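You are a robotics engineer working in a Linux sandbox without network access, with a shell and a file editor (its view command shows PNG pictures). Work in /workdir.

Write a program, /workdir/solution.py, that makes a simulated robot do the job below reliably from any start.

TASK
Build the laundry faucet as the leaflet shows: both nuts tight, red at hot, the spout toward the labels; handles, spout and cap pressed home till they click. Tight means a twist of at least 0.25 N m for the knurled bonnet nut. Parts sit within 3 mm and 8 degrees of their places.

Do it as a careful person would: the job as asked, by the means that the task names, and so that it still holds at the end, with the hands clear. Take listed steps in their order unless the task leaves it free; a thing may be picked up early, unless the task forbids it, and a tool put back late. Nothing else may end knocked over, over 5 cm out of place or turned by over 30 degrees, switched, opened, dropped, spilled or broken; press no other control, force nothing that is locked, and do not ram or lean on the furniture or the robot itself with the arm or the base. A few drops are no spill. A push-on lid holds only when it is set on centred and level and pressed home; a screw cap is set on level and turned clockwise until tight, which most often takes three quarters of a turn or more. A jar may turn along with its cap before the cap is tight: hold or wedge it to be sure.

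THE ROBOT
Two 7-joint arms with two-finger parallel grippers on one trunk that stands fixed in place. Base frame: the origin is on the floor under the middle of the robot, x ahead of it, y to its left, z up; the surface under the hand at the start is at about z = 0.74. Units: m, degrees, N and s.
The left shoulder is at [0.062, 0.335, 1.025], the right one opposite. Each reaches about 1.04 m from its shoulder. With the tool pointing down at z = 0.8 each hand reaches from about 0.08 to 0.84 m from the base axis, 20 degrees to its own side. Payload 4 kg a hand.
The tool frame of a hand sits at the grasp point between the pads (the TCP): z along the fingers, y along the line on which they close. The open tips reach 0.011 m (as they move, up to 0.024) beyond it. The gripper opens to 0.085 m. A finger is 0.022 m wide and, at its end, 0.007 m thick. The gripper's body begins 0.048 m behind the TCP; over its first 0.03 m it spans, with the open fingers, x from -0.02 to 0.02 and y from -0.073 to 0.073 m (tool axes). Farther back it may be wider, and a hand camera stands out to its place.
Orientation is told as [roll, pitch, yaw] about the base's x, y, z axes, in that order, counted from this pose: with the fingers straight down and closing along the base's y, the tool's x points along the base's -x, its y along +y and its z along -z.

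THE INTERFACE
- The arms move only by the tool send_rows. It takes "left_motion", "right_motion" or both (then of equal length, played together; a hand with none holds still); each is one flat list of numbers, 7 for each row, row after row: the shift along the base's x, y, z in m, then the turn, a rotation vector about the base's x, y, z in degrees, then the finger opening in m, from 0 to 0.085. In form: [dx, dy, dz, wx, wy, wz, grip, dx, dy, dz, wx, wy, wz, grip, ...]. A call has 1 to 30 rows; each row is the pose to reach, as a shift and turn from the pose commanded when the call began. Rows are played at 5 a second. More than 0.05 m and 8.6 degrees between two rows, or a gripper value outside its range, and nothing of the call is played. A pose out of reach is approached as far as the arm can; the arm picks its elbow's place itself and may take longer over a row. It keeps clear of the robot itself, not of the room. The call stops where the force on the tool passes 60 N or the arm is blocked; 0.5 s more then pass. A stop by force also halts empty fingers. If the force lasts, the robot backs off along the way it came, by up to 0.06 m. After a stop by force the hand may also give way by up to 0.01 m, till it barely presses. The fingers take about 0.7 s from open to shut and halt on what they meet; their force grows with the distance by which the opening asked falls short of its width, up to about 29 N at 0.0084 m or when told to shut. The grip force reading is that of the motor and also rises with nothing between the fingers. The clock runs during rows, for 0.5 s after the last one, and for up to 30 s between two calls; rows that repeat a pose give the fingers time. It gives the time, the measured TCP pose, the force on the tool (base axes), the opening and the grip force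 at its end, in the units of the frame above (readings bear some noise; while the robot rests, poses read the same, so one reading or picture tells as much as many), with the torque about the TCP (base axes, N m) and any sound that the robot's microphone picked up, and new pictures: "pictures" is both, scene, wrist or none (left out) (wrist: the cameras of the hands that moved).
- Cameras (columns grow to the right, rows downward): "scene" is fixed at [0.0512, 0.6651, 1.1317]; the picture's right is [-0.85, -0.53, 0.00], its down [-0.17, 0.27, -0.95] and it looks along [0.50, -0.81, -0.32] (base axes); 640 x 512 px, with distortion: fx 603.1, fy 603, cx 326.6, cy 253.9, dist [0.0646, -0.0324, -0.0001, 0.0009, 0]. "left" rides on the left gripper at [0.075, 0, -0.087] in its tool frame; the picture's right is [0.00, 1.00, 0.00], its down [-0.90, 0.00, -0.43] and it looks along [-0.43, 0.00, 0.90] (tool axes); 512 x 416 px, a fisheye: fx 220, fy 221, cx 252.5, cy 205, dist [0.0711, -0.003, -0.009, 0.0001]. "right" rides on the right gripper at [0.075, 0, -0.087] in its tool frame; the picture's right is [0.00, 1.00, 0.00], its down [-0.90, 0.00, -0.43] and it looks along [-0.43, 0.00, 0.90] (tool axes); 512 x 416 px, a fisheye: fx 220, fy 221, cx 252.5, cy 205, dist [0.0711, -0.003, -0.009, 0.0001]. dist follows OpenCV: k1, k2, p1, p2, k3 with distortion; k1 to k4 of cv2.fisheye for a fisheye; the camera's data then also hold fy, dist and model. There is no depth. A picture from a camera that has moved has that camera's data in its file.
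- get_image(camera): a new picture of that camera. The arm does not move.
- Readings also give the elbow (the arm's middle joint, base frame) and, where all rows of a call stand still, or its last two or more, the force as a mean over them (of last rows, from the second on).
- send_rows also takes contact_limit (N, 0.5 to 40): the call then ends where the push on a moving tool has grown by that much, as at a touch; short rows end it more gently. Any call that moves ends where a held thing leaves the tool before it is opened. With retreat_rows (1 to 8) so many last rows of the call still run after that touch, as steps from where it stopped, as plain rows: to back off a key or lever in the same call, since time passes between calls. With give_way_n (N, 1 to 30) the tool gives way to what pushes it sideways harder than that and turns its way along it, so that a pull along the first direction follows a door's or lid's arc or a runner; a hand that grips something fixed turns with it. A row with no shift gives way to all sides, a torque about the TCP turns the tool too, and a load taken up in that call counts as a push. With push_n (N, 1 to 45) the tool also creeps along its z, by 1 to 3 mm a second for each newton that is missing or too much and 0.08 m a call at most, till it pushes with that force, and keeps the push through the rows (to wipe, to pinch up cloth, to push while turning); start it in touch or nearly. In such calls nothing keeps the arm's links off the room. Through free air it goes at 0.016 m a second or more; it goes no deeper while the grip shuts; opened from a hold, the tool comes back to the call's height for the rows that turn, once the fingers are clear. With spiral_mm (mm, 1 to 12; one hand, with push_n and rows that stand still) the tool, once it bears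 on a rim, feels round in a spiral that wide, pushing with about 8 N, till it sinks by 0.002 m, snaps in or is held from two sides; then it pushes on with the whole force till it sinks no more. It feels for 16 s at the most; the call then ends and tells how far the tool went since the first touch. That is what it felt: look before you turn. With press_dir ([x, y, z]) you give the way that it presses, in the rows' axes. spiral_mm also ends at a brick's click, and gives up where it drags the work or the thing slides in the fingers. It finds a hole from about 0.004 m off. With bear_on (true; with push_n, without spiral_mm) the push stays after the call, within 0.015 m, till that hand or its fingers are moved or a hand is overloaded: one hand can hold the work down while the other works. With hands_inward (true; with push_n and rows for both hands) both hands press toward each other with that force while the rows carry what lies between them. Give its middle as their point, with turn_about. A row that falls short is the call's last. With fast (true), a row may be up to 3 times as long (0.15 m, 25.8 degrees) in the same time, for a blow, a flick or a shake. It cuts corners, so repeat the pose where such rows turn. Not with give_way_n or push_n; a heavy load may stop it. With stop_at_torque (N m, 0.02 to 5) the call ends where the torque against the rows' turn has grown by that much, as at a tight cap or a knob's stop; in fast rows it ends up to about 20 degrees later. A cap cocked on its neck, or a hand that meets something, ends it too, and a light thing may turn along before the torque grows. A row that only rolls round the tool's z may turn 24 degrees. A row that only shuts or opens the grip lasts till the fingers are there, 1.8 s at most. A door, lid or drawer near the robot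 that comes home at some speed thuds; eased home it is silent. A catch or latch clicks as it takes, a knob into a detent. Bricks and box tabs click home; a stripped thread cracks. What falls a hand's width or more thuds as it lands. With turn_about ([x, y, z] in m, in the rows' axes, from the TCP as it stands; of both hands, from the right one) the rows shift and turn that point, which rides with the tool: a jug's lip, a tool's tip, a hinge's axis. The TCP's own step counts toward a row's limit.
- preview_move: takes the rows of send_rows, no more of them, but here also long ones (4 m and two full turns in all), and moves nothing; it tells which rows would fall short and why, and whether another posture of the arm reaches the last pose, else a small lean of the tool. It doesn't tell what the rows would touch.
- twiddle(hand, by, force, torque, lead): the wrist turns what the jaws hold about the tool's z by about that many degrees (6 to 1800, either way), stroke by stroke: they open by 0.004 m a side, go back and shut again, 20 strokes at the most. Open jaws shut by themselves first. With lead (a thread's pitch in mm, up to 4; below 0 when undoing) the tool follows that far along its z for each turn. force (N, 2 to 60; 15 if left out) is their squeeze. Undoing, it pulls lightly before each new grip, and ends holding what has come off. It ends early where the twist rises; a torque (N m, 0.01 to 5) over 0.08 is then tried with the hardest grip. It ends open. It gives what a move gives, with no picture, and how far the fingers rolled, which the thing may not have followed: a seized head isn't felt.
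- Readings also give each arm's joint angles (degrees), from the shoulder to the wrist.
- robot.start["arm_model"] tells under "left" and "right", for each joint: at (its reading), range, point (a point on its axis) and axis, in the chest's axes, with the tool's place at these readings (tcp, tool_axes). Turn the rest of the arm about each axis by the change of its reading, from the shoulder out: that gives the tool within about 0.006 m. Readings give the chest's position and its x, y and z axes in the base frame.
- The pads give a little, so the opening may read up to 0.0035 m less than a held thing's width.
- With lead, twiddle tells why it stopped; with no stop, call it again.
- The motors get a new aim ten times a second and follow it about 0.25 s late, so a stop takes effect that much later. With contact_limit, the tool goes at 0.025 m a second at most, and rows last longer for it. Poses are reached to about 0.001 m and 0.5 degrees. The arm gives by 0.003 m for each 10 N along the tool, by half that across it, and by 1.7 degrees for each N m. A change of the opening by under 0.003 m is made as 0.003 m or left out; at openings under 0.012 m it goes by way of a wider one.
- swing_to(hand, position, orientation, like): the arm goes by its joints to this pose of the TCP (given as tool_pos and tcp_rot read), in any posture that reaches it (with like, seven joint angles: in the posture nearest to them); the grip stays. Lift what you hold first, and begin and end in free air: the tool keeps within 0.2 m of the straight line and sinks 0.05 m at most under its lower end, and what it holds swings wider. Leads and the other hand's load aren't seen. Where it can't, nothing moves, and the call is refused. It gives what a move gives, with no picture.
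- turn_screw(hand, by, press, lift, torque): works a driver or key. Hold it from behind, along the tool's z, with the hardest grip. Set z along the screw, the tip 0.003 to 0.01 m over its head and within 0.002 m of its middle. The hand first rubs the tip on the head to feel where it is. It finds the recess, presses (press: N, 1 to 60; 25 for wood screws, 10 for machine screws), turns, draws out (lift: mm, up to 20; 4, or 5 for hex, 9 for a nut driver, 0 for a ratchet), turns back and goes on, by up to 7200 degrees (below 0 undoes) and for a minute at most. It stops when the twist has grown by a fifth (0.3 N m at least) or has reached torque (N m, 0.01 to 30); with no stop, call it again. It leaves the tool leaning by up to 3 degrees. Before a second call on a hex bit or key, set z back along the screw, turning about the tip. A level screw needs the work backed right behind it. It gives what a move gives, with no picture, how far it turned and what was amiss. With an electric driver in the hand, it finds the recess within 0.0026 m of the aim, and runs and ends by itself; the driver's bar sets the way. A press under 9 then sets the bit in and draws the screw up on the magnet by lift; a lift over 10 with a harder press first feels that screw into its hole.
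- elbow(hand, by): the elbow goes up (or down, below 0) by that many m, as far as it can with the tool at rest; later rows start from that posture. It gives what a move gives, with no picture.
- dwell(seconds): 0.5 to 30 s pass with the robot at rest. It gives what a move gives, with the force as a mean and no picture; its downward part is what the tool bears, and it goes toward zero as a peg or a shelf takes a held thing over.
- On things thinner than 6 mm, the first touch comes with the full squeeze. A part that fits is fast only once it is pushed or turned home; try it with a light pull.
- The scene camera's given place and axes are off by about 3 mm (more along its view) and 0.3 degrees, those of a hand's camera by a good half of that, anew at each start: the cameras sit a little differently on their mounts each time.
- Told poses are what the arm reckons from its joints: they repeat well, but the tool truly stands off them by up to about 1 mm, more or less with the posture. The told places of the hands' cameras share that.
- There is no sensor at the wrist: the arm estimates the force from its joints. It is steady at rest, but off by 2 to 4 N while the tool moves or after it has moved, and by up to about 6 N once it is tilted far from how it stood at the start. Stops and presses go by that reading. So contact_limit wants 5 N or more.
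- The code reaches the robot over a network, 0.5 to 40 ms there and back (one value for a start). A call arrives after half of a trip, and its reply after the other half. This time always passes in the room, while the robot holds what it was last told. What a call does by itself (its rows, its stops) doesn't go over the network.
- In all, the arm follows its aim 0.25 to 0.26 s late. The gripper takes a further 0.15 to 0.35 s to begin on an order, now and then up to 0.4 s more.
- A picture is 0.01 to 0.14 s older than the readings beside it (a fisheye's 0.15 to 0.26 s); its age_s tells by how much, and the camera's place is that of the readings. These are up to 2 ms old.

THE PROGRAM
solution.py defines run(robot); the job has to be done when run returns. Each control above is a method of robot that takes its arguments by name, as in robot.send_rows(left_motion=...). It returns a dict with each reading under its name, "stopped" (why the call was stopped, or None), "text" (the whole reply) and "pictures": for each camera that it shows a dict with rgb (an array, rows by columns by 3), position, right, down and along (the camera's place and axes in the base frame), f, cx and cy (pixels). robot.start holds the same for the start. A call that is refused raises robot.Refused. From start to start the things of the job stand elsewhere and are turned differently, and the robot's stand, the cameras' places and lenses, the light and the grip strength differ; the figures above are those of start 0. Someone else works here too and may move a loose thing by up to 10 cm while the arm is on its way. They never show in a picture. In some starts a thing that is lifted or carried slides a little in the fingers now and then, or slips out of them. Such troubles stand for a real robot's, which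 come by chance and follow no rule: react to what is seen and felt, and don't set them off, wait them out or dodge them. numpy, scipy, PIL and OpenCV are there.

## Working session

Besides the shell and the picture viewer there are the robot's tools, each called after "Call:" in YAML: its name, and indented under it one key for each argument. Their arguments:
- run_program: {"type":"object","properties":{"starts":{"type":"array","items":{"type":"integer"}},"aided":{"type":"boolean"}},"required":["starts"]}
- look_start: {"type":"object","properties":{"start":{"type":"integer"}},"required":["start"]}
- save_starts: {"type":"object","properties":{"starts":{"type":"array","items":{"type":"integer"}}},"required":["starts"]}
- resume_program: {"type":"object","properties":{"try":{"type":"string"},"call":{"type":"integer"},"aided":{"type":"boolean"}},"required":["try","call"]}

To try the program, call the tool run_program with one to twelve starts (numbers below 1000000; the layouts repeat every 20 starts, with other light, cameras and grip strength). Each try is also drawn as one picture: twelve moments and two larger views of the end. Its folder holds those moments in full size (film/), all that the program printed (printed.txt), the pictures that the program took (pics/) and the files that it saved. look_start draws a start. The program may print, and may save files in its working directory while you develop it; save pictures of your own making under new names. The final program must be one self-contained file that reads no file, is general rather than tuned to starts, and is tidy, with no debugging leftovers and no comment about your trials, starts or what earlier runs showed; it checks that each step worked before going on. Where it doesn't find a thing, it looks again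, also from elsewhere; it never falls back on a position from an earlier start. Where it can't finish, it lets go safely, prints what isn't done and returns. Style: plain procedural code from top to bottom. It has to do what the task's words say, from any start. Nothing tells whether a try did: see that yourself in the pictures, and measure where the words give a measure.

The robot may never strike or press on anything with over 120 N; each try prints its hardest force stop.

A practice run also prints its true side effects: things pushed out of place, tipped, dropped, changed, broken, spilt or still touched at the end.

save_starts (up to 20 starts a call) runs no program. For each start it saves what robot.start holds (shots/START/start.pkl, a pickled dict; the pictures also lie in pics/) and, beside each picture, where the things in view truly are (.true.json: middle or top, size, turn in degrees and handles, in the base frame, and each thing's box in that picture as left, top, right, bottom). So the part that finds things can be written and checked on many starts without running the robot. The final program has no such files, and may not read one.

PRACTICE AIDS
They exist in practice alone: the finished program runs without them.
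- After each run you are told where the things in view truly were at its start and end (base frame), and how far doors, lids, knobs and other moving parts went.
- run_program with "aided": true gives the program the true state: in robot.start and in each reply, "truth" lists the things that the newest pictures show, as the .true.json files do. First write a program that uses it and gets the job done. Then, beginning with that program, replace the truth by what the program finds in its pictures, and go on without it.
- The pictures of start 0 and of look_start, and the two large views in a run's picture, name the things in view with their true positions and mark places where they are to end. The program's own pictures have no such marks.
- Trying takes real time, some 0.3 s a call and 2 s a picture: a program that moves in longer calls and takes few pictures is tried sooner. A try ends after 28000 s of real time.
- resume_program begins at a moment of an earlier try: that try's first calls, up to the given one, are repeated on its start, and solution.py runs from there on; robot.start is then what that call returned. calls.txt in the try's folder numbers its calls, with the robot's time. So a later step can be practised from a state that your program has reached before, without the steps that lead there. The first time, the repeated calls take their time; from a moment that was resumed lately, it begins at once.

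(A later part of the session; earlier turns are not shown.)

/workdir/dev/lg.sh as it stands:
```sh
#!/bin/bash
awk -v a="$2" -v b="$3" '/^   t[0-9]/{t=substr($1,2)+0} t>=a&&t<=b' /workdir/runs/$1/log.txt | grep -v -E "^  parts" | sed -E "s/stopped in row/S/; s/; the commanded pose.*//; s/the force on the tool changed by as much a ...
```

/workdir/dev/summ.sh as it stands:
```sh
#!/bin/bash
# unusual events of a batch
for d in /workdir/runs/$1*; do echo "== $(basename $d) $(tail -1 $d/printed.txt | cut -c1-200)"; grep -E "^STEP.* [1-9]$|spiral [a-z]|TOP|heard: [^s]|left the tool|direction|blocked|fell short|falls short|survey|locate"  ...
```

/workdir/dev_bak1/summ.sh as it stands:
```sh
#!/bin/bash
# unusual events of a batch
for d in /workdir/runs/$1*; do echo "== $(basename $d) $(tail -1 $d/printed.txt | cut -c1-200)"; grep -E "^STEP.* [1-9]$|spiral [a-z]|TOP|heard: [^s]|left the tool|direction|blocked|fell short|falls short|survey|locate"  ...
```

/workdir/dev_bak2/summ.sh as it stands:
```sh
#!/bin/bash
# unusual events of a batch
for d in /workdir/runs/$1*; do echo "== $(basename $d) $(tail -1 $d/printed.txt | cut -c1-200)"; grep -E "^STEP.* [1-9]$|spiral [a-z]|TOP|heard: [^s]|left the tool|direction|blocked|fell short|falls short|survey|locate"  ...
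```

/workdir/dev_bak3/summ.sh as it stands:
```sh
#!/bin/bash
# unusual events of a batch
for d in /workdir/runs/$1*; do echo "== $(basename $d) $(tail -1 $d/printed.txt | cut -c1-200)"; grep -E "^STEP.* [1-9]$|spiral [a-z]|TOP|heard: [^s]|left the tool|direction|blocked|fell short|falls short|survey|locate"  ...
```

Call:
run_program:
  starts: [512,617,801,823,845,866,887,909,930,951,973,996]
  aided: true

```text
start 512: the program ran to its end; ended at 833 s after 450 calls; force stops 0; side effects: none; picture: runs/032_start512/film.png
truly, at the start (base frame, m): faucet body middle [0.58, 0.052, 0.776], turned 177.0 degrees; rubber valve seat middle [0.481, 0.381, 0.748], turned -89.0 degrees; valve cartridge middle [0.546, 0.382, 0.764], turned -89.0 degrees; red index plug middle [0.497, -0.169, 0.752], turned -93.0 degrees; rubber valve seat middle [0.482, 0.296, 0.748], turned -89.0 degrees; valve cartridge middle [0.547, 0.297, 0.764], turned -89.0 degrees; blue index plug middle [0.494, -0.229, 0.752], turned -93.0 degrees; spout collar middle [0.701, -0.189, 0.753], turned -93.0 degrees; breaker float middle [0.632, -0.185, 0.755], turned -93.0 degrees; knurled bonnet nut middle [0.614, 0.383, 0.752], turned -89.0 degrees; faucet handle middle [0.689, 0.384, 0.758], turned -89.0 degrees; knurled bonnet nut middle [0.615, 0.298, 0.752], turned -89.0 degrees; faucet handle middle [0.69, 0.299, 0.758], turned -89.0 degrees; swing spout middle [0.624, -0.315, 0.786], turned -93.0 degrees; breaker cap middle [0.561, -0.197, 0.76], turned -93.0 degrees; teal valve tray middle [0.587, 0.347, 0.746], turned -89.0 degrees
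truly, at the end (base frame, m): faucet body middle [0.573, 0.05, 0.776], turned 177.0 degrees; red index plug middle [0.624, 0.048, 0.857], turned 175.0 degrees; blue index plug middle [0.523, 0.052, 0.857], turned 169.0 degrees; spout collar middle [0.573, 0.05, 0.801], turned 126.0 degrees; breaker float middle [0.573, 0.05, 0.874], turned 179.0 degrees; knurled bonnet nut middle [0.623, 0.048, 0.812], turned -35.0 degrees; faucet handle middle [0.624, 0.048, 0.842], turned -2.0 degrees; knurled bonnet nut middle [0.522, 0.052, 0.812], turned -26.0 degrees; faucet handle middle [0.522, 0.052, 0.842], turned -2.0 degrees; swing spout middle [0.575, 0.112, 0.834], turned 178.0 degrees; breaker cap middle [0.573, 0.05, 0.878], turned 174.0 degrees; teal valve tray middle [0.587, 0.347, 0.746], turned -89.0 degrees; teal spout tray middle [0.599, -0.244, 0.757], turned -93.0 degrees; hand towel middle [0.177, -0.632, 0.996], its own corners [[0.358, -0.622, 0.824], [0.008, -0.627, 0.824], [0.0, -0.653, 0.852], [0.343, -0.646, 0.852]], 7% lying open
The faucet is built.

start 617: the program ran to its end; ended at 806 s after 428 calls; force stops 0; side effects: none; picture: runs/032_start617/film.png
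truly, at the start (base frame, m): faucet body middle [0.434, -0.066, 0.776], turned -21.0 degrees; rubber valve seat middle [0.377, 0.266, 0.748], turned -86.0 degrees; valve cartridge middle [0.442, 0.27, 0.764], turned -86.0 degrees; red index plug middle [0.38, -0.301, 0.752], turned -77.0 degrees; rubber valve seat middle [0.383, 0.181, 0.748], turned -86.0 degrees; valve cartridge middle [0.448, 0.186, 0.764], turned -86.0 degrees; blue index plug middle [0.393, -0.36, 0.752], turned -77.0 degrees; spout collar middle [0.582, -0.265, 0.753], turned -77.0 degrees; breaker float middle [0.513, -0.281, 0.755], turned -77.0 degrees; knurled bonnet nut middle [0.51, 0.276, 0.752], turned -86.0 degrees; faucet handle middle [0.584, 0.281, 0.758], turned -86.0 degrees; knurled bonnet nut middle [0.516, 0.191, 0.752], turned -86.0 degrees; faucet handle middle [0.591, 0.196, 0.758], turned -86.0 degrees; swing spout middle [0.54, -0.408, 0.786], turned -77.0 degrees; breaker cap middle [0.449, -0.311, 0.76], turned -77.0 degrees; teal valve tray middle [0.484, 0.239, 0.746], turned -86.0 degrees
truly, at the end (base frame, m): faucet body middle [0.434, -0.065, 0.776], turned -21.0 degrees; red index plug middle [0.387, -0.047, 0.857], turned 171.0 degrees; blue index plug middle [0.482, -0.083, 0.857], turned 172.0 degrees; spout collar middle [0.434, -0.064, 0.801], turned 173.0 degrees; breaker float middle [0.434, -0.065, 0.874], turned 172.0 degrees; knurled bonnet nut middle [0.387, -0.047, 0.812], turned -39.0 degrees; faucet handle middle [0.387, -0.047, 0.842], turned -16.0 degrees; knurled bonnet nut middle [0.482, -0.083, 0.812], turned -37.0 degrees; faucet handle middle [0.482, -0.083, 0.842], turned -15.0 degrees; swing spout middle [0.411, -0.122, 0.834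], turned -22.0 degrees; breaker cap middle [0.434, -0.065, 0.878], turned 171.0 degrees; teal spout tray middle [0.497, -0.346, 0.757], turned -77.0 degrees; teal valve tray middle [0.484, 0.239, 0.746], turned -86.0 degrees
The faucet is built.

start 801: the program ran to its end; ended at 787 s after 431 calls; force stops 0; side effects: none; picture: runs/032_start801/film.png
truly, at the start (base frame, m): faucet body middle [0.424, -0.089, 0.776], turned 1.0 degrees; rubber valve seat middle [0.357, 0.219, 0.748], turned -91.0 degrees; valve cartridge middle [0.422, 0.218, 0.764], turned -91.0 degrees; red index plug middle [0.358, -0.311, 0.752], turned -101.0 degrees; rubber valve seat middle [0.355, 0.134, 0.748], turned -91.0 degrees; valve cartridge middle [0.42, 0.133, 0.764], turned -91.0 degrees; blue index plug middle [0.347, -0.37, 0.752], turned -101.0 degrees; spout collar middle [0.558, -0.359, 0.753], turned -101.0 degrees; breaker float middle [0.489, -0.346, 0.755], turned -101.0 degrees; knurled bonnet nut middle [0.49, 0.216, 0.752], turned -91.0 degrees; faucet handle middle [0.565, 0.215, 0.758], turned -91.0 degrees; knurled bonnet nut middle [0.488, 0.131, 0.752], turned -91.0 degrees; faucet handle middle [0.563, 0.13, 0.758], turned -91.0 degrees; swing spout middle [0.463, -0.473, 0.786], turned -101.0 degrees; breaker cap middle [0.417, -0.347, 0.76], turned -101.0 degrees; teal spout tray middle [0.448, -0.399, 0.757], turned -101.0 degrees
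truly, at the end (base frame, m): faucet body middle [0.424, -0.088, 0.776], turned 1.0 degrees; red index plug middle [0.373, -0.089, 0.857], turned 169.0 degrees; blue index plug middle [0.475, -0.088, 0.857], turned 170.0 degrees; spout collar middle [0.425, -0.088, 0.801], turned 166.0 degrees; breaker float middle [0.424, -0.089, 0.874], turned 170.0 degrees; knurled bonnet nut middle [0.475, -0.088, 0.812], turned -25.0 degrees; faucet handle middle [0.373, -0.089, 0.842], turned 0.0 degrees; knurled bonnet nut middle [0.373, -0.089, 0.812], turned -68.0 degrees; faucet handle middle [0.475, -0.088, 0.842], turned 0.0 degrees; swing spout middle [0.424, -0.15, 0.834], turned 0.0 degrees; breaker cap middle [0.424, -0.088, 0.878], turned 169.0 degrees; teal spout tray middle [0.448, -0.399, 0.757], turned -101.0 degrees; teal valve tray middle [0.461, 0.182, 0.746], turned -91.0 degrees; faucet leaflet middle [0.766, -0.189, 0.873], turned -90.0 degrees
The faucet is built.

start 823: the program ran to its end; ended at 770 s after 417 calls; force stops 0; side effects: none; picture: runs/032_start823/film.png
truly, at the start (base frame, m): faucet body middle [0.554, -0.082, 0.776], turned 82.0 degrees; rubber valve seat middle [0.461, 0.32, 0.748], turned -93.0 degrees; valve cartridge middle [0.526, 0.317, 0.764], turned -93.0 degrees; red index plug middle [0.433, -0.326, 0.752], turned -83.0 degrees; rubber valve seat middle [0.457, 0.236, 0.748], turned -93.0 degrees; valve cartridge middle [0.522, 0.232, 0.764], turned -93.0 degrees; blue index plug middle [0.44, -0.386, 0.752], turned -83.0 degrees; spout collar middle [0.638, -0.312, 0.753], turned -83.0 degrees; breaker float middle [0.568, -0.32, 0.755], turned -83.0 degrees; knurled bonnet nut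 middle [0.594, 0.313, 0.752], turned -93.0 degrees; faucet handle middle [0.669, 0.309, 0.758], turned -93.0 degrees; knurled bonnet nut middle [0.59, 0.228, 0.752], turned -93.0 degrees; faucet handle middle [0.664, 0.224, 0.758], turned -93.0 degrees; swing spout middle [0.582, -0.449, 0.786], turned -83.0 degrees; breaker cap middle [0.501, -0.343, 0.76], turned -83.0 degrees; teal valve tray middle [0.564, 0.28, 0.746], turned -93.0 degrees
truly, at the end (base frame, m): faucet body middle [0.555, -0.083, 0.776], turned 82.0 degrees; red index plug middle [0.549, -0.133, 0.857], turned -91.0 degrees; blue index plug middle [0.563, -0.032, 0.857], turned -91.0 degrees; spout collar middle [0.555, -0.083, 0.801], turned -91.0 degrees; knurled bonnet nut middle [0.562, -0.032, 0.812], turned -130.0 degrees; faucet handle middle [0.549, -0.133, 0.842], turned -101.0 degrees; knurled bonnet nut middle [0.548, -0.133, 0.812], turned -134.0 degrees; faucet handle middle [0.562, -0.032, 0.842], turned -101.0 degrees; swing spout middle [0.616, -0.092, 0.834], turned 81.0 degrees; breaker cap middle [0.555, -0.083, 0.878], turned -90.0 degrees; teal spout tray middle [0.546, -0.383, 0.757], turned -83.0 degrees; teal valve tray middle [0.564, 0.28, 0.746], turned -93.0 degrees
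The faucet is built.

start 845: the program ran to its end; ended at 758 s after 414 calls; force stops 0; side effects: none; picture: runs/032_start845/film.png
truly, at the start (base frame, m): faucet body middle [0.479, 0.052, 0.776], turned 63.0 degrees; rubber valve seat middle [0.338, 0.397, 0.748], turned -99.0 degrees; valve cartridge middle [0.402, 0.387, 0.764], turned -99.0 degrees; red index plug middle [0.326, -0.201, 0.752], turned -80.0 degrees; rubber valve seat middle [0.325, 0.313, 0.748], turned -99.0 degrees; valve cartridge middle [0.389, 0.303, 0.764], turned -99.0 degrees; blue index plug middle [0.337, -0.26, 0.752], turned -80.0 degrees; spout collar middle [0.53, -0.175, 0.753], turned -80.0 degrees; breaker float middle [0.461, -0.187, 0.755], turned -80.0 degrees; knurled bonnet nut middle [0.47, 0.377, 0.752], turned -99.0 degrees; faucet handle middle [0.544, 0.366, 0.758], turned -99.0 degrees; knurled bonnet nut middle [0.457, 0.293, 0.752], turned -99.0 degrees; faucet handle middle [0.531, 0.282, 0.758], turned -99.0 degrees; swing spout middle [0.482, -0.315, 0.786], turned -80.0 degrees; breaker cap middle [0.395, -0.214, 0.76], turned -80.0 degrees; teal valve tray middle [0.437, 0.347, 0.746], turned -99.0 degrees
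truly, at the end (base frame, m): faucet body middle [0.478, 0.052, 0.776], turned 63.0 degrees; red index plug middle [0.455, 0.006, 0.857], turned -107.0 degrees; blue index plug middle [0.502, 0.097, 0.857], turned -107.0 degrees; spout collar middle [0.478, 0.051, 0.801], turned -106.0 degrees; knurled bonnet nut middle [0.501, 0.097, 0.812], turned -154.0 degrees; faucet handle middle [0.501, 0.097, 0.842], turned -126.0 degrees; knurled bonnet nut middle [0.455, 0.006, 0.812], turned -155.0 degrees; faucet handle middle [0.455, 0.006, 0.842], turned -126.0 degrees; swing spout middle [0.533, 0.022, 0.834], turned 62.0 degrees; breaker cap middle [0.478, 0.052, 0.878], turned -107.0 degrees; teal valve tray middle [0.437, 0.347, 0.746], turned -99.0 degrees; teal spout tray middle [0.442, -0.251, 0.757], turned -80.0 degrees
The faucet is built.

start 866: the program ran to its end; ended at 782 s after 419 calls; force stops 0; side effects: none; picture: runs/032_start866/film.png
truly, at the start (base frame, m): faucet body middle [0.448, -0.01, 0.776], turned 128.0 degrees; rubber valve seat middle [0.406, 0.347, 0.748], turned -98.0 degrees; valve cartridge middle [0.471, 0.337, 0.764], turned -98.0 degrees; red index plug middle [0.386, -0.265, 0.752], turned -89.0 degrees; rubber valve seat middle [0.394, 0.263, 0.748], turned -98.0 degrees; valve cartridge middle [0.458, 0.253, 0.764], turned -98.0 degrees; blue index plug middle [0.387, -0.325, 0.752], turned -89.0 degrees; spout collar middle [0.592, -0.272, 0.753], turned -89.0 degrees; breaker float middle [0.522, -0.273, 0.755], turned -89.0 degrees; knurled bonnet nut middle [0.538, 0.327, 0.752], turned -98.0 degrees; faucet handle middle [0.612, 0.317, 0.758], turned -98.0 degrees; knurled bonnet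 nut middle [0.525, 0.243, 0.752], turned -98.0 degrees; faucet handle middle [0.6, 0.232, 0.758], turned -98.0 degrees; swing spout middle [0.521, -0.403, 0.786], turned -89.0 degrees; breaker cap middle [0.452, -0.289, 0.76], turned -89.0 degrees; teal spout tray middle [0.492, -0.333, 0.757], turned -89.0 degrees
truly, at the end (base frame, m): faucet body middle [0.448, -0.01, 0.776], turned 128.0 degrees; red index plug middle [0.479, -0.05, 0.857], turned 128.0 degrees; blue index plug middle [0.416, 0.03, 0.857], turned 128.0 degrees; spout collar middle [0.447, -0.01, 0.801], turned 128.0 degrees; knurled bonnet nut middle [0.417, 0.03, 0.812], turned -86.0 degrees; faucet handle middle [0.417, 0.03, 0.842], turned -61.0 degrees; knurled bonnet nut middle [0.479, -0.051, 0.812], turned -84.0 degrees; faucet handle middle [0.479, -0.05, 0.842], turned -61.0 degrees; swing spout middle [0.497, 0.027, 0.834], turned 127.0 degrees; breaker cap middle [0.448, -0.01, 0.878], turned 128.0 degrees; teal spout tray middle [0.492, -0.333, 0.757], turned -89.0 degrees; teal valve tray middle [0.505, 0.297, 0.746], turned -98.0 degrees
The faucet is built.

start 887: the program ran to its end; ended at 816 s after 438 calls; force stops 0; side effects: none; picture: runs/032_start887/film.png
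truly, at the start (base frame, m): faucet body middle [0.566, -0.029, 0.776], turned -154.0 degrees; rubber valve seat middle [0.434, 0.294, 0.748], turned -89.0 degrees; valve cartridge middle [0.499, 0.295, 0.764], turned -89.0 degrees; red index plug middle [0.453, -0.246, 0.752], turned -93.0 degrees; rubber valve seat middle [0.435, 0.209, 0.748], turned -89.0 degrees; valve cartridge middle [0.5, 0.21, 0.764], turned -89.0 degrees; blue index plug middle [0.45, -0.306, 0.752], turned -93.0 degrees; spout collar middle [0.657, -0.268, 0.753], turned -93.0 degrees; breaker float middle [0.587, -0.264, 0.755], turned -93.0 degrees; knurled bonnet nut middle [0.567, 0.295, 0.752], turned -89.0 degrees; faucet handle middle [0.642, 0.296, 0.758], turned -89.0 degrees; knurled bonnet nut middle [0.568, 0.21, 0.752], turned -89.0 degrees; faucet handle middle [0.643, 0.211, 0.758], turned -89.0 degrees; swing spout middle [0.578, -0.394, 0.786], turned -93.0 degrees; breaker cap middle [0.516, -0.275, 0.76], turned -93.0 degrees; teal valve tray middle [0.54, 0.26, 0.746], turned -89.0 degrees
truly, at the end (base frame, m): faucet body middle [0.567, -0.029, 0.776], turned -154.0 degrees; red index plug middle [0.613, -0.006, 0.857], turned -159.0 degrees; blue index plug middle [0.521, -0.051, 0.857], turned -159.0 degrees; spout collar middle [0.567, -0.029, 0.801], turned -159.0 degrees; breaker float middle [0.567, -0.029, 0.874], turned -159.0 degrees; knurled bonnet nut middle [0.612, -0.007, 0.812], turned -68.0 degrees; faucet handle middle [0.612, -0.006, 0.842], turned 26.0 degrees; knurled bonnet nut middle [0.521, -0.051, 0.812], turned -4.0 degrees; faucet handle middle [0.521, -0.05, 0.842], turned 26.0 degrees; swing spout middle [0.541, 0.028, 0.834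], turned -155.0 degrees; breaker cap middle [0.567, -0.029, 0.878], turned -159.0 degrees; teal spout tray middle [0.554, -0.322, 0.757], turned -93.0 degrees; teal valve tray middle [0.54, 0.26, 0.746], turned -89.0 degrees; hand towel middle [0.127, -0.682, 0.996], its own corners [[0.308, -0.672, 0.824], [-0.042, -0.677, 0.824], [-0.05, -0.703, 0.852], [0.293, -0.696, 0.852]], 7% lying open
The faucet is built.

start 909: the program ran to its end; ended at 834 s after 471 calls; force stops 0; side effects: none; picture: runs/032_start909/film.png
truly, at the start (base frame, m): faucet body middle [0.461, 0.01, 0.776], turned -9.0 degrees; rubber valve seat middle [0.388, 0.316, 0.748], turned -87.0 degrees; valve cartridge middle [0.453, 0.32, 0.764], turned -87.0 degrees; red index plug middle [0.386, -0.224, 0.752], turned -86.0 degrees; rubber valve seat middle [0.393, 0.231, 0.748], turned -87.0 degrees; valve cartridge middle [0.458, 0.235, 0.764], turned -87.0 degrees; blue index plug middle [0.39, -0.283, 0.752], turned -86.0 degrees; spout collar middle [0.591, -0.22, 0.753], turned -86.0 degrees; breaker float middle [0.521, -0.225, 0.755], turned -86.0 degrees; knurled bonnet nut middle [0.521, 0.323, 0.752], turned -87.0 degrees; faucet handle middle [0.596, 0.327, 0.758], turned -87.0 degrees; knurled bonnet nut middle [0.525, 0.238, 0.752], turned -87.0 degrees; faucet handle middle [0.6, 0.243, 0.758], turned -87.0 degrees; swing spout middle [0.527, -0.355, 0.786], turned -86.0 degrees; breaker cap middle [0.452, -0.244, 0.76], turned -86.0 degrees; teal valve tray middle [0.495, 0.287, 0.746], turned -87.0 degrees
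truly, at the end (base frame, m): faucet body middle [0.461, 0.01, 0.776], turned -9.0 degrees; red index plug middle [0.41, 0.018, 0.857], turned 175.0 degrees; blue index plug middle [0.511, 0.003, 0.857], turned 180.0 degrees; spout collar middle [0.461, 0.011, 0.801], turned -174.0 degrees; breaker float middle [0.461, 0.011, 0.874], turned 175.0 degrees; knurled bonnet nut middle [0.411, 0.018, 0.812], turned -27.0 degrees; faucet handle middle [0.41, 0.017, 0.842], turned -5.0 degrees; knurled bonnet nut middle [0.511, 0.003, 0.812], turned -28.0 degrees; faucet handle middle [0.511, 0.003, 0.842], turned -5.0 degrees; swing spout middle [0.451, -0.051, 0.834], turned -9.0 degrees; breaker cap middle [0.461, 0.01, 0.878], turned 175.0 degrees; teal spout tray middle [0.495, -0.287, 0.757], turned -86.0 degrees; teal valve tray middle [0.495, 0.287, 0.746], turned -87.0 degrees; hand towel middle [0.077, -0.632, 0.996], its own corners [[0.258, -0.622, 0.824], [-0.092, -0.627, 0.824], [-0.1, -0.653, 0.852], [0.243, -0.646, 0.852]], 7% lying open
The faucet is built.

start 930: the program ran to its end; ended at 782 s after 432 calls; force stops 0; side effects: none; picture: runs/032_start930/film.png
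truly, at the start (base frame, m): faucet body middle [0.403, -0.063, 0.776], turned 16.0 degrees; rubber valve seat middle [0.326, 0.246, 0.748], turned -87.0 degrees; valve cartridge middle [0.391, 0.25, 0.764], turned -87.0 degrees; red index plug middle [0.354, -0.372, 0.752], turned -88.0 degrees; rubber valve seat middle [0.331, 0.161, 0.748], turned -87.0 degrees; valve cartridge middle [0.396, 0.165, 0.764], turned -87.0 degrees; blue index plug middle [0.357, -0.432, 0.752], turned -88.0 degrees; spout collar middle [0.56, -0.373, 0.753], turned -88.0 degrees; breaker float middle [0.49, -0.376, 0.755], turned -88.0 degrees; knurled bonnet nut middle [0.459, 0.253, 0.752], turned -87.0 degrees; faucet handle middle [0.534, 0.257, 0.758], turned -87.0 degrees; knurled bonnet nut middle [0.463, 0.168, 0.752], turned -87.0 degrees; faucet handle middle [0.538, 0.172, 0.758], turned -87.0 degrees; swing spout middle [0.493, -0.506, 0.786], turned -88.0 degrees; breaker cap middle [0.42, -0.394, 0.76], turned -88.0 degrees; teal spout tray middle [0.462, -0.437, 0.757], turned -88.0 degrees
truly, at the end (base frame, m): faucet body middle [0.403, -0.063, 0.776], turned 16.0 degrees; red index plug middle [0.354, -0.077, 0.857], turned -162.0 degrees; blue index plug middle [0.452, -0.05, 0.857], turned -162.0 degrees; spout collar middle [0.402, -0.063, 0.801], turned -162.0 degrees; breaker float middle [0.403, -0.063, 0.874], turned -162.0 degrees; knurled bonnet nut middle [0.354, -0.077, 0.812], turned -11.0 degrees; faucet handle middle [0.354, -0.077, 0.842], turned 19.0 degrees; knurled bonnet nut middle [0.452, -0.049, 0.812], turned -7.0 degrees; faucet handle middle [0.452, -0.05, 0.842], turned 19.0 degrees; swing spout middle [0.419, -0.123, 0.834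], turned 15.0 degrees; breaker cap middle [0.403, -0.063, 0.878], turned -162.0 degrees; teal spout tray middle [0.462, -0.437, 0.757], turned -88.0 degrees; teal valve tray middle [0.433, 0.217, 0.746], turned -87.0 degrees
The faucet is built.

start 951: the program ran to its end; ended at 871 s after 449 calls; force stops 0; side effects: none; picture: runs/032_start951/film.png
truly, at the start (base frame, m): faucet body middle [0.561, -0.035, 0.776], turned -17.0 degrees; rubber valve seat middle [0.507, 0.313, 0.748], turned -92.0 degrees; valve cartridge middle [0.572, 0.311, 0.764], turned -92.0 degrees; red index plug middle [0.496, -0.254, 0.752], turned -82.0 degrees; rubber valve seat middle [0.504, 0.228, 0.748], turned -92.0 degrees; valve cartridge middle [0.569, 0.226, 0.764], turned -92.0 degrees; blue index plug middle [0.504, -0.313, 0.752], turned -82.0 degrees; spout collar middle [0.7, -0.236, 0.753], turned -82.0 degrees; breaker float middle [0.631, -0.246, 0.755], turned -82.0 degrees; knurled bonnet nut middle [0.64, 0.309, 0.752], turned -92.0 degrees; faucet handle middle [0.715, 0.307, 0.758], turned -92.0 degrees; knurled bonnet nut middle [0.637, 0.224, 0.752], turned -92.0 degrees; faucet handle middle [0.712, 0.222, 0.758], turned -92.0 degrees; swing spout middle [0.646, -0.375, 0.786], turned -82.0 degrees; breaker cap middle [0.563, -0.27, 0.76], turned -82.0 degrees; teal valve tray middle [0.611, 0.275, 0.746], turned -92.0 degrees
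truly, at the end (base frame, m): faucet body middle [0.559, -0.034, 0.776], turned -17.0 degrees; red index plug middle [0.511, -0.019, 0.857], turned 172.0 degrees; blue index plug middle [0.608, -0.048, 0.857], turned 172.0 degrees; spout collar middle [0.56, -0.033, 0.801], turned 171.0 degrees; breaker float middle [0.559, -0.033, 0.874], turned 172.0 degrees; knurled bonnet nut middle [0.511, -0.019, 0.812], turned -42.0 degrees; faucet handle middle [0.511, -0.019, 0.842], turned -20.0 degrees; knurled bonnet nut middle [0.608, -0.048, 0.812], turned -44.0 degrees; faucet handle middle [0.608, -0.048, 0.842], turned -32.0 degrees; swing spout middle [0.533, -0.09, 0.834], turned -25.0 degrees; breaker cap middle [0.559, -0.034, 0.878], turned 173.0 degrees; teal spout tray middle [0.609, -0.309, 0.757], turned -82.0 degrees; teal valve tray middle [0.611, 0.275, 0.746], turned -92.0 degrees
The faucet is built.

start 973: the program ran to its end; ended at 817 s after 438 calls; force stops 0; side effects: none; picture: runs/032_start973/film.png
truly, at the start (base frame, m): faucet body middle [0.595, -0.057, 0.776], turned 87.0 degrees; rubber valve seat middle [0.476, 0.31, 0.748], turned -90.0 degrees; valve cartridge middle [0.541, 0.309, 0.764], turned -90.0 degrees; red index plug middle [0.477, -0.327, 0.752], turned -82.0 degrees; rubber valve seat middle [0.475, 0.225, 0.748], turned -90.0 degrees; valve cartridge middle [0.54, 0.224, 0.764], turned -90.0 degrees; blue index plug middle [0.486, -0.386, 0.752], turned -82.0 degrees; spout collar middle [0.682, -0.307, 0.753], turned -82.0 degrees; breaker float middle [0.612, -0.317, 0.755], turned -82.0 degrees; knurled bonnet nut middle [0.609, 0.309, 0.752], turned -90.0 degrees; faucet handle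 middle [0.684, 0.309, 0.758], turned -90.0 degrees; knurled bonnet nut middle [0.608, 0.224, 0.752], turned -90.0 degrees; faucet handle middle [0.683, 0.224, 0.758], turned -90.0 degrees; swing spout middle [0.629, -0.446, 0.786], turned -82.0 degrees; breaker cap middle [0.545, -0.342, 0.76], turned -82.0 degrees; teal valve tray middle [0.581, 0.274, 0.746], turned -90.0 degrees
truly, at the end (base frame, m): faucet body middle [0.584, -0.049, 0.776], turned 88.0 degrees; red index plug middle [0.583, -0.099, 0.857], turned -83.0 degrees; blue index plug middle [0.587, 0.002, 0.857], turned -82.0 degrees; spout collar middle [0.585, -0.049, 0.801], turned -82.0 degrees; knurled bonnet nut middle [0.583, -0.1, 0.812], turned -118.0 degrees; faucet handle middle [0.583, -0.099, 0.842], turned -92.0 degrees; knurled bonnet nut middle [0.586, 0.002, 0.812], turned -117.0 degrees; faucet handle middle [0.586, 0.002, 0.842], turned -92.0 degrees; swing spout middle [0.646, -0.051, 0.834], turned 88.0 degrees; breaker cap middle [0.584, -0.049, 0.878], turned -82.0 degrees; teal valve tray middle [0.581, 0.274, 0.746], turned -90.0 degrees; teal spout tray middle [0.592, -0.381, 0.757], turned -82.0 degrees
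The faucet is built.

start 996: the program ran to its end; ended at 782 s after 439 calls; force stops 0; side effects: none; picture: runs/032_start996/film.png
truly, at the start (base frame, m): faucet body middle [0.623, -0.052, 0.776], turned -97.0 degrees; rubber valve seat middle [0.465, 0.315, 0.748], turned -95.0 degrees; valve cartridge middle [0.53, 0.309, 0.764], turned -95.0 degrees; red index plug middle [0.438, -0.293, 0.752], turned -87.0 degrees; rubber valve seat middle [0.458, 0.23, 0.748], turned -95.0 degrees; valve cartridge middle [0.522, 0.224, 0.764], turned -95.0 degrees; blue index plug middle [0.441, -0.353, 0.752], turned -87.0 degrees; spout collar middle [0.643, -0.293, 0.753], turned -87.0 degrees; breaker float middle [0.573, -0.296, 0.755], turned -87.0 degrees; knurled bonnet nut middle [0.598, 0.303, 0.752], turned -95.0 degrees; faucet handle middle [0.673, 0.296, 0.758], turned -95.0 degrees; knurled bonnet nut middle [0.59, 0.218, 0.752], turned -95.0 degrees; faucet handle middle [0.665, 0.211, 0.758], turned -95.0 degrees; swing spout middle [0.578, -0.426, 0.786], turned -87.0 degrees; breaker cap middle [0.504, -0.315, 0.76], turned -87.0 degrees; teal spout tray middle [0.546, -0.358, 0.757], turned -87.0 degrees
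truly, at the end (base frame, m): faucet body middle [0.6, -0.035, 0.776], turned -95.0 degrees; red index plug middle [0.604, 0.016, 0.857], turned -92.0 degrees; blue index plug middle [0.597, -0.086, 0.857], turned -91.0 degrees; spout collar middle [0.6, -0.035, 0.801], turned -92.0 degrees; knurled bonnet nut middle [0.596, -0.086, 0.812], turned -129.0 degrees; faucet handle middle [0.596, -0.086, 0.842], turned -100.0 degrees; knurled bonnet nut middle [0.604, 0.016, 0.812], turned -129.0 degrees; faucet handle middle [0.604, 0.016, 0.842], turned -100.0 degrees; swing spout middle [0.538, -0.029, 0.834], turned -95.0 degrees; breaker cap middle [0.6, -0.035, 0.878], turned -92.0 degrees; teal spout tray middle [0.546, -0.358, 0.757], turned -87.0 degrees; teal valve tray middle [0.567, 0.27, 0.746], turned -95.0 degrees
The faucet is built.
```

```bash
cd /workdir && dev/summ.sh 032; awk '/STEP spout middle 0/{p=1} p' runs/032_start951/log.txt | sed -E "s/stopped in row/S/; s/; the commanded pose.*//; s/the force on the tool changed by as much as was asked/TOUCH/; s/  +/ /g" | cut -c1-190 | grep -v "^ parts" | head -90
```

```text
== 032_start512 The faucet is built.
 2 locate| seat survey| 2 TOP seat -0.3| 2 TOP seat -0.2| TOP cartridge -0.3| TOP cartridge -0.4| 2 TOP cartridge -0.3| collar survey| t531.3 heard: thud|STEP collar middle 1| collar survey| 2 TOP red plug -0.1| FOOT after spiral blue plug 0.8492| 2 TOP blue plug -0.1| direction 0.5| FOOT after spiral float 0.8623| FOOT after spiral cap 0.8639|
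== 032_start617 The faucet is built.
 4 locate| seat survey| 4 TOP seat -0.1| 3 TOP cartridge -0.2| TOP cartridge -0.3| collar survey| FOOT after spiral handle 0.8275| 2 TOP red plug -0.5| 2 TOP blue plug -0.5| spout survey| FOOT after spiral spout 0.7937| direction -1.0| FOOT after spiral float 0.8622|
== 032_start801 The faucet is built.
 locate| seat survey| 2 TOP seat 0.1| 2 TOP seat 0.3| TOP cartridge -0.3| TOP cartridge -0.4| TOP cartridge -0.1| TOP cartridge -0.0|STEP nut cold 1| nut survey| collar survey| 2 TOP red plug 0.0| 2 TOP blue plug -0.3| direction -1.0|
== 032_start823 The faucet is built.
 locate| seat survey| 2 TOP seat -0.1| 2 TOP seat -0.0| TOP cartridge -0.2| TOP cartridge -0.1| 2 TOP cartridge -0.0| FOOT after spiral nut 0.8091| collar survey| 2 TOP red plug -0.4| 2 TOP blue plug -0.4| direction -0.5|
== 032_start845 The faucet is built.
 locate| seat survey| 2 TOP seat -0.1| FOOT after spiral seat 0.8095| TOP seat -0.2| TOP seat -0.3| TOP cartridge -0.3| TOP cartridge -0.2| 2 TOP cartridge -0.3| collar survey| 2 TOP red plug 0.2| 2 TOP blue plug 0.1| direction 0.0|
== 032_start866 The faucet is built.
 locate| seat survey| 2 TOP seat 0.1| 2 TOP seat 0.2| TOP cartridge -0.2| TOP cartridge -0.3| TOP cartridge -0.1| TOP cartridge -0.2| collar survey| FOOT after spiral red plug 0.8493| 2 TOP red plug 0.0| FOOT after spiral blue plug 0.8489| 2 TOP blue plug -0.2| direction 0.5| FOOT after spiral float 0.8621|
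== 032_start887 The faucet is built.
 locate| seat survey| 2 TOP seat -0.4|STEP seat cold 1| seat survey| 2 TOP seat -0.5| FOOT after spiral cartridge 0.8007| TOP cartridge -0.6| TOP cartridge -0.5| 2 TOP cartridge -0.6| collar survey| FOOT after spiral red plug 0.8492| 2 TOP red plug 1.0| FOOT after spiral blue plug 0.849| 2 TOP blue plug 0.9| direction 0.0| FOOT after spiral float 0.863| FOOT after spiral cap 0.8637|
== 032_start909 The faucet is built.
 locate| seat survey| TOP seat -0.0| 3 TOP seat -0.1| 3 TOP cartridge -0.2| TOP cartridge -0.1| collar survey| t516.2 [ 592.3 -219.4 893.3] LEFT|STEP collar middle 1| collar survey| FOOT after spiral handle 0.8283| FOOT after spiral red plug 0.8494| 2 TOP red plug 0.2| 2 TOP blue plug 0.1| FOOT after spiral spout 0.794| direction -0.5| FOOT after spiral float 0.8625|
== 032_start930 The faucet is built.
 locate| seat survey| 4 TOP seat -0.1| TOP cartridge -0.5| 3 TOP cartridge -0.4| collar survey| FOOT after spiral red plug 0.8489| 2 TOP red plug 0.6| 2 TOP blue plug 0.7| direction -1.0|
== 032_start951 The faucet is built.
 locate| seat survey| TOP seat -0.2| TOP seat -0.1| 2 TOP seat -0.2| TOP cartridge -0.6| TOP cartridge -0.5| FOOT after spiral cartridge 0.8002| TOP cartridge -0.5| TOP cartridge -0.2| collar survey|STEP handle cold 1| handle survey| FOOT after spiral handle 0.8248| FOOT after spiral red plug 0.8491| 2 TOP red plug -0.2| FOOT after spiral blue plug 0.849| 2 TOP blue plug -0.4| 2 direction -8.0| direction -7.5| FOOT after spiral float 0.8627| FOOT after spiral cap 0.8635|
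== 032_start973 The faucet is built.
 2 locate| seat survey| 4 TOP seat -0.3| TOP cartridge -0.3| 2 TOP cartridge -0.4| TOP cartridge -0.5| collar survey| FOOT after spiral collar 0.7902| FOOT after spiral red plug 0.8488| 2 TOP red plug 0.0| FOOT after spiral blue plug 0.8499| TOP blue plug -0.2| TOP blue plug -0.3| direction 0.0| FOOT after spiral float 0.8623| FOOT after spiral cap 0.8635|
== 032_start996 The faucet is built.
 2 locate| seat survey| 4 TOP seat 0.2| TOP cartridge -0.0| TOP cartridge 0.1| TOP cartridge -0.1| TOP cartridge -0.0| collar survey| 2 TOP red plug -0.2| TOP blue plug 0.0| TOP blue plug -0.1| direction -0.5| FOOT after spiral float 0.8625|
STEP spout middle 0
 t742.0 r [609.2 -49.6 910.8] e [ 0.5 -0.6 -0.2] [0.1, 0.2, 162.8] F [2.3, -1.4, -0.8] w 0.0 23.9 
 t746.1 r [ 708.9 -437. 911.6] e [1.1 1.2 0.6] [-0.1, 0.1, -89.9] F [2.7, -1.0, -1.1] w 0.044 0.1 
 t748.4 r [ 708.1 -438.2 860.3] e [ 0.3 -0. 0.3] [-0.1, 0.1, -90.0] F [2.4, -1.1, -1.3] w 0.044 0.1 
 shot 90 spout close
 measure spout [ 0.7077 -0.3668 0.828 ] d [-0.1 -3.6] dr -0.11 share 1.0 True
 tube 188.0 0.33731040358543396
 t749.7 r [ 708.3 -438.1 911.3] e [0.4 0.1 0.3] [-0.1, 0.1, -89.9] F [2.4, 0.3, -0.1] w 0.044 0.0 
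 t752.6 r [ 707.5 -400.7 910.5] e [ -0.2 -33.9 -0.5] [-0.1, 0.0, -179.9] F [2.1, -1.8, -0.8] w 0.044 0.1 
 t755.5 r [ 708.1 -367.3 912. ] e [ 0.4 -0.5 1. ] [-0.1, 0.1, 97.9] F [1.4, -0.1, -1.2] w 0.044 0.1 
 t756.8 r [ 708. -366.8 857.7] e [ 0.3 -0. -0.2] [0.0, 0.1, 98.1] F [1.1, -0.3, -1.4] w 0.044 0.1 
 shot 91 spout hover
 hover spout [ 0.6 -1.3] 7.56 0.67
 t758.6 r [ 707.6 -366.2 836.9] e [-0.2 0.6 -0.4] [0.0, 0.1, 98.1] F [1.4, 0.7, 0.1] w 0.044 0.1 {'contact_limit': 8} 
 t760.4 r [ 707.8 -366.3 838.1] e [0. 0.5 0.8] [-0.1, 0.1, 98.1] F [1.9, 1.0, 1.9] w 0.0241 29.1 
 shot 92 spout lifted
 t762.0 r [ 708.1 -367.2 979.9] e [ 0.3 -0.4 -0.4] [0.0, 0.1, 98.0] F [2.8, -1.1, -2.6] w 0.0241 28.8 
 t764.9 r [488.1 -12.1 995.4] e [-0.3 -0. 0.1] [-0.2, 0.0, 162.8] F [1.7, -0.5, -2.9] w 0.0241 28.5 
 shot 93 spout aim
 body [ 0.5598 -0.0342 -16.8903] True 0.71
 slide 0.1 0.62
 mark [ 0.91 -1.09] 0.63 0.73
 t766.0 r [559.4 -33.7 980.4] e [0.1 0.3 0.1] [-0.2, -0.2, 163.0] F [1.9, -0.7, -2.8] w 0.0241 28.7 
 t767.4 r [559.1 -34.5 923.6] e [-0.2 -0.5 0. ] [-0.1, -0.1, 162.9] F [2.2, 0.5, -2.5] w 0.0241 28.7 
 shot 94 spout above
 above 0.55 [ 0.5598 -0.0342 0.808 ] askew -2.5
 t768.4 r [559. -34.3 980.6] e [-0.3 -0.2 0.3] [0.0, -0.1, 162.9] F [1.0, -1.0, -2.3] w 0.0241 28.3 
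 t769.7 r [487.2 -15.6 995.3] e [ 0.1 -0.1 -0. ] [-0.1, -0.3, 165.5] F [1.3, 0.5, -3.0] w 0.0241 29.1 
 shot 95 spout aim
 body [ 0.5597 -0.0342 -16.9974] True 0.72
 slide 6.9 0.72
 slid [ 1.8 -2.4 6.9] 0.7
 mark [ 0.17 -0.49] 0.25 0.49
 t770.8 r [557.1 -36. 979.3] e [ 0.1 -0.1 -1. ] [0.2, 0.0, 165.7] F [1.6, -0.8, -4.0] w 0.0241 28.8 
 t772.0 r [557.4 -36.1 930.3] e [ 0.4 -0.2 -0.2] [0.2, 0.1, 165.6] F [2.2, 0.4, -3.8] w 0.0241 28.7 
 shot 96 spout above
 above 0.53 [ 0.5597 -0.0342 0.808 ] askew -1.0
 t776.2 r [557.9 -35.7 894.4] e [ 0.9 0.2 14.4] [0.1, 0.1, 165.6] F [1.4, -0.8, -2.5] w 0.0241 28.8 {'contact_limit': 6.0} S 18 (right hand): TOUCH
 FOOT spout 0.7934 True
 t779.2 r [559. -34.2 886.2] e [ 2. 1.7 14.8] [-0.2, 0.5, 165.8] F [1.3, -0.7, 17.5] w 0.0235 28.9 {'contact_limit': 28} heard: snap
 t779.9 r [559. -34.2 886.2] e [2. 1.7 0. ] [-0.2, 0.4, 165.8] F [8.7, 3.2, -4.1] w 0.0235 29.1 
 t781.5 r [559. -34.2 886.2] e [2. 1.7 0. ] [-0.2, 0.4, 165.8] F [2.9, -0.6, -2.6] w 0.044 0.1 
 t782.4 r [557. -35.8 910.6] e [-0. 0.1 -0.4] [0.1, 0.1, 165.3] F [3.5, -0.8, -1.0] w 0.044 0.1 
 t783.1 r [556.6 -36.2 921.8] e [-0.4 -0.3 -0.2] [0.1, 0.0, 165.3] F [3.0, -1.4, -1.0] w 0.044 0.1 
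 t784.4 r [487.8 -12.6 921.9] e [-0.2 -0.4 -0.1] [0.1, -0.1, 163.1] F [1.5, -1.2, -1.9] w 0.044 0.0 
 shot 97 spout check
 body [ 0.5594 -0.0341 -17.0725] True 0.9
 check spout [0.6 0. ] -0.04 1.0 True
 t785.7 r [487.7 -11.5 922. ] e [-0. 0.5 0. ] [0.1, -0.1, 163.1] F [1.8, -1.5, -1.4] w 0.044 0.1 
 shot 98 spout direction
 body [ 0.5599 -0.0344 -17.0475] True 0.84
 direction -8.0
 t787.0 r [488.8 -12.4 952. ] e [ 0.6 0. -0. ] [0.0, -0.1, 163.1] F [1.3, -1.9, -0.9] w 0.044 0.1 
 shot 99 spout direction
 body [ 0.5592 -0.0341 -17.0187] True 0.82
 direction -8.0
 t788.3 r [487.4 -11.9 981.6] e [-0.1 0.2 -0.4] [-0.2, 0.1, 163.1] F [3.3, 0.2, -1.2] w 0.044 0.1 
 shot 100 spout direction
 body [ 0.5596 -0.0343 -17.0653] True 0.78
 direction -7.5
STEP float middle 0
 t791.8 r [ 632. -320.4 922.2] e [0.7 0.7 0.2] [-0.2, 0.2, -89.7] F [2.1, 0.1, -1.5] w 0.0339 0.1 
 t793.4 r [ 630.8 -321.3 859.5] e [-0.5 -0.2 -0.5] [-0.2, 0.0, -89.9] F [2.1, -1.5, -0.6] w 0.0339 0.1 
 shot 101 float close
 measure float [ 0.631 -0.2459 0.766 ] d [-0.2 0.2] dr 0.07 share 0.98 True
 t794.8 r [ 631.5 -321. 922.7] e [0.3 0.2 0.7] [-0.1, 0.0, -89.9] F [0.4, -1.2, -1.6] w 0.0339 0.1 
 t795.8 r [ 631.1 -246.6 921.9] e [ 0.1 -0.7 -0.1] [-0.2, -0.2, -89.9] F [3.1, -0.6, -0.5] w 0.0339 0.1 
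 t797.5 r [ 630.7 -245.7 798.1] e [-0.3 0.2 0. ] [-0.2, 0.0, -89.8] F [1.4, 0.2, -0.7] w 0.0339 0.1 
 shot 102 float hover
 hover float [-0.8 0.9] 6.91 0.9
 t798.9 r [ 630.6 -245.5 782.4] e [-0.4 0.4 -0.7] [-0.2, 0.0, -89.9] F [2.3, 0.3, -1.2] w 0.0339 0.0 {'contact_limit': 8} 
 t800.2 r [ 630.6 -245.6 783.3] e [-0.4 0.3 0.2] [0.2, 0.2, -89.9] F [1.9, -0.4, -1.7] w 0.014 28.5 
 shot 103 float lifted
 t802.0 r [ 630.6 -245.5 936.3] e [-0.4 0.4 -0.8] [0.2, 0.2, -89.9] F [3.1, 0.4, -0.8] w 0.014 29.4 
 t805.7 r [487.8 -12.3 936.9] e [-0.1 0. -0.2] [0.0, 0.1, 163.0] F [2.4, -1.0, -0.9] w 0.014 28.5 
 shot 104 float aim
 body [ 0.5598 -0.0342 -17.0112] True 0.8
 mark [0.52 0.21] -0.01 1.0
 t806.8 r [560.4 -34.3 936.4] e [-0.2 -0.2 -0.7] [-0.1, -0.1, 163.0] F [1.9, -0.6, -0.6] w 0.014 29.1 
 t807.8 r [561. -34.2 935.1] e [ 0.4 -0.1 -0.2] [0.0, 0.0, 163.0] F [1.4, -0.5, 0.5] w 0.014 28.6 
 shot 105 float above
 above 0.68 [ 0.5603 -0.034 0.876 ] 
 t810.9 r [560.3 -34.3 913.4] e [-0.3 -0.2 19.3] [0.0, 0.0, 163.0] F [2.8, 0.2, -1.9] w 0.014 28.4 {'contact_limit': 6.0} S 13 (right hand): TOUCH
 FOOT float 0.8741 True
 t818.6 r [558.8 -35.1 902. ] e [ -1.8 -1. -11.4] [-1.3, 1.1, 163.1] F [2.7, -0.9, -2.5] w 0.014 28.8 {'push_n': 8, 'spiral_mm': 3} the right tool went since the first touch: [-0.0014, -0.00
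 FOOT after spiral float 0.8627
 t819.8 r [557.9 -35.1 902. ] e [-0.9 0. 0. ] [0.0, 0.2, 163.1] F [2.7, -2.4, -2.5] w 0.0336 0.0 
 t820.5 r [558.4 -35.7 922.1] e [-0.4 -0.6 0.1] [0.1, 0.1, 163.1] F [1.1, -1.5, -1.4] w 0.0336 0.0 
 t821.3 r [558.6 -35.4 931.5] e [0.2 0.3 0.5] [0.1, 0.0, 163.1] F [1.7, -1.4, -1.5] w 0.0336 0.1 
 t822.6 r [487.7 -11.9 930.2] e [-0.3 0.3 -0.8] [0.1, 0.0, 163.1] F [1.8, -0.7, -1.6] w 0.0336 0.0 
```

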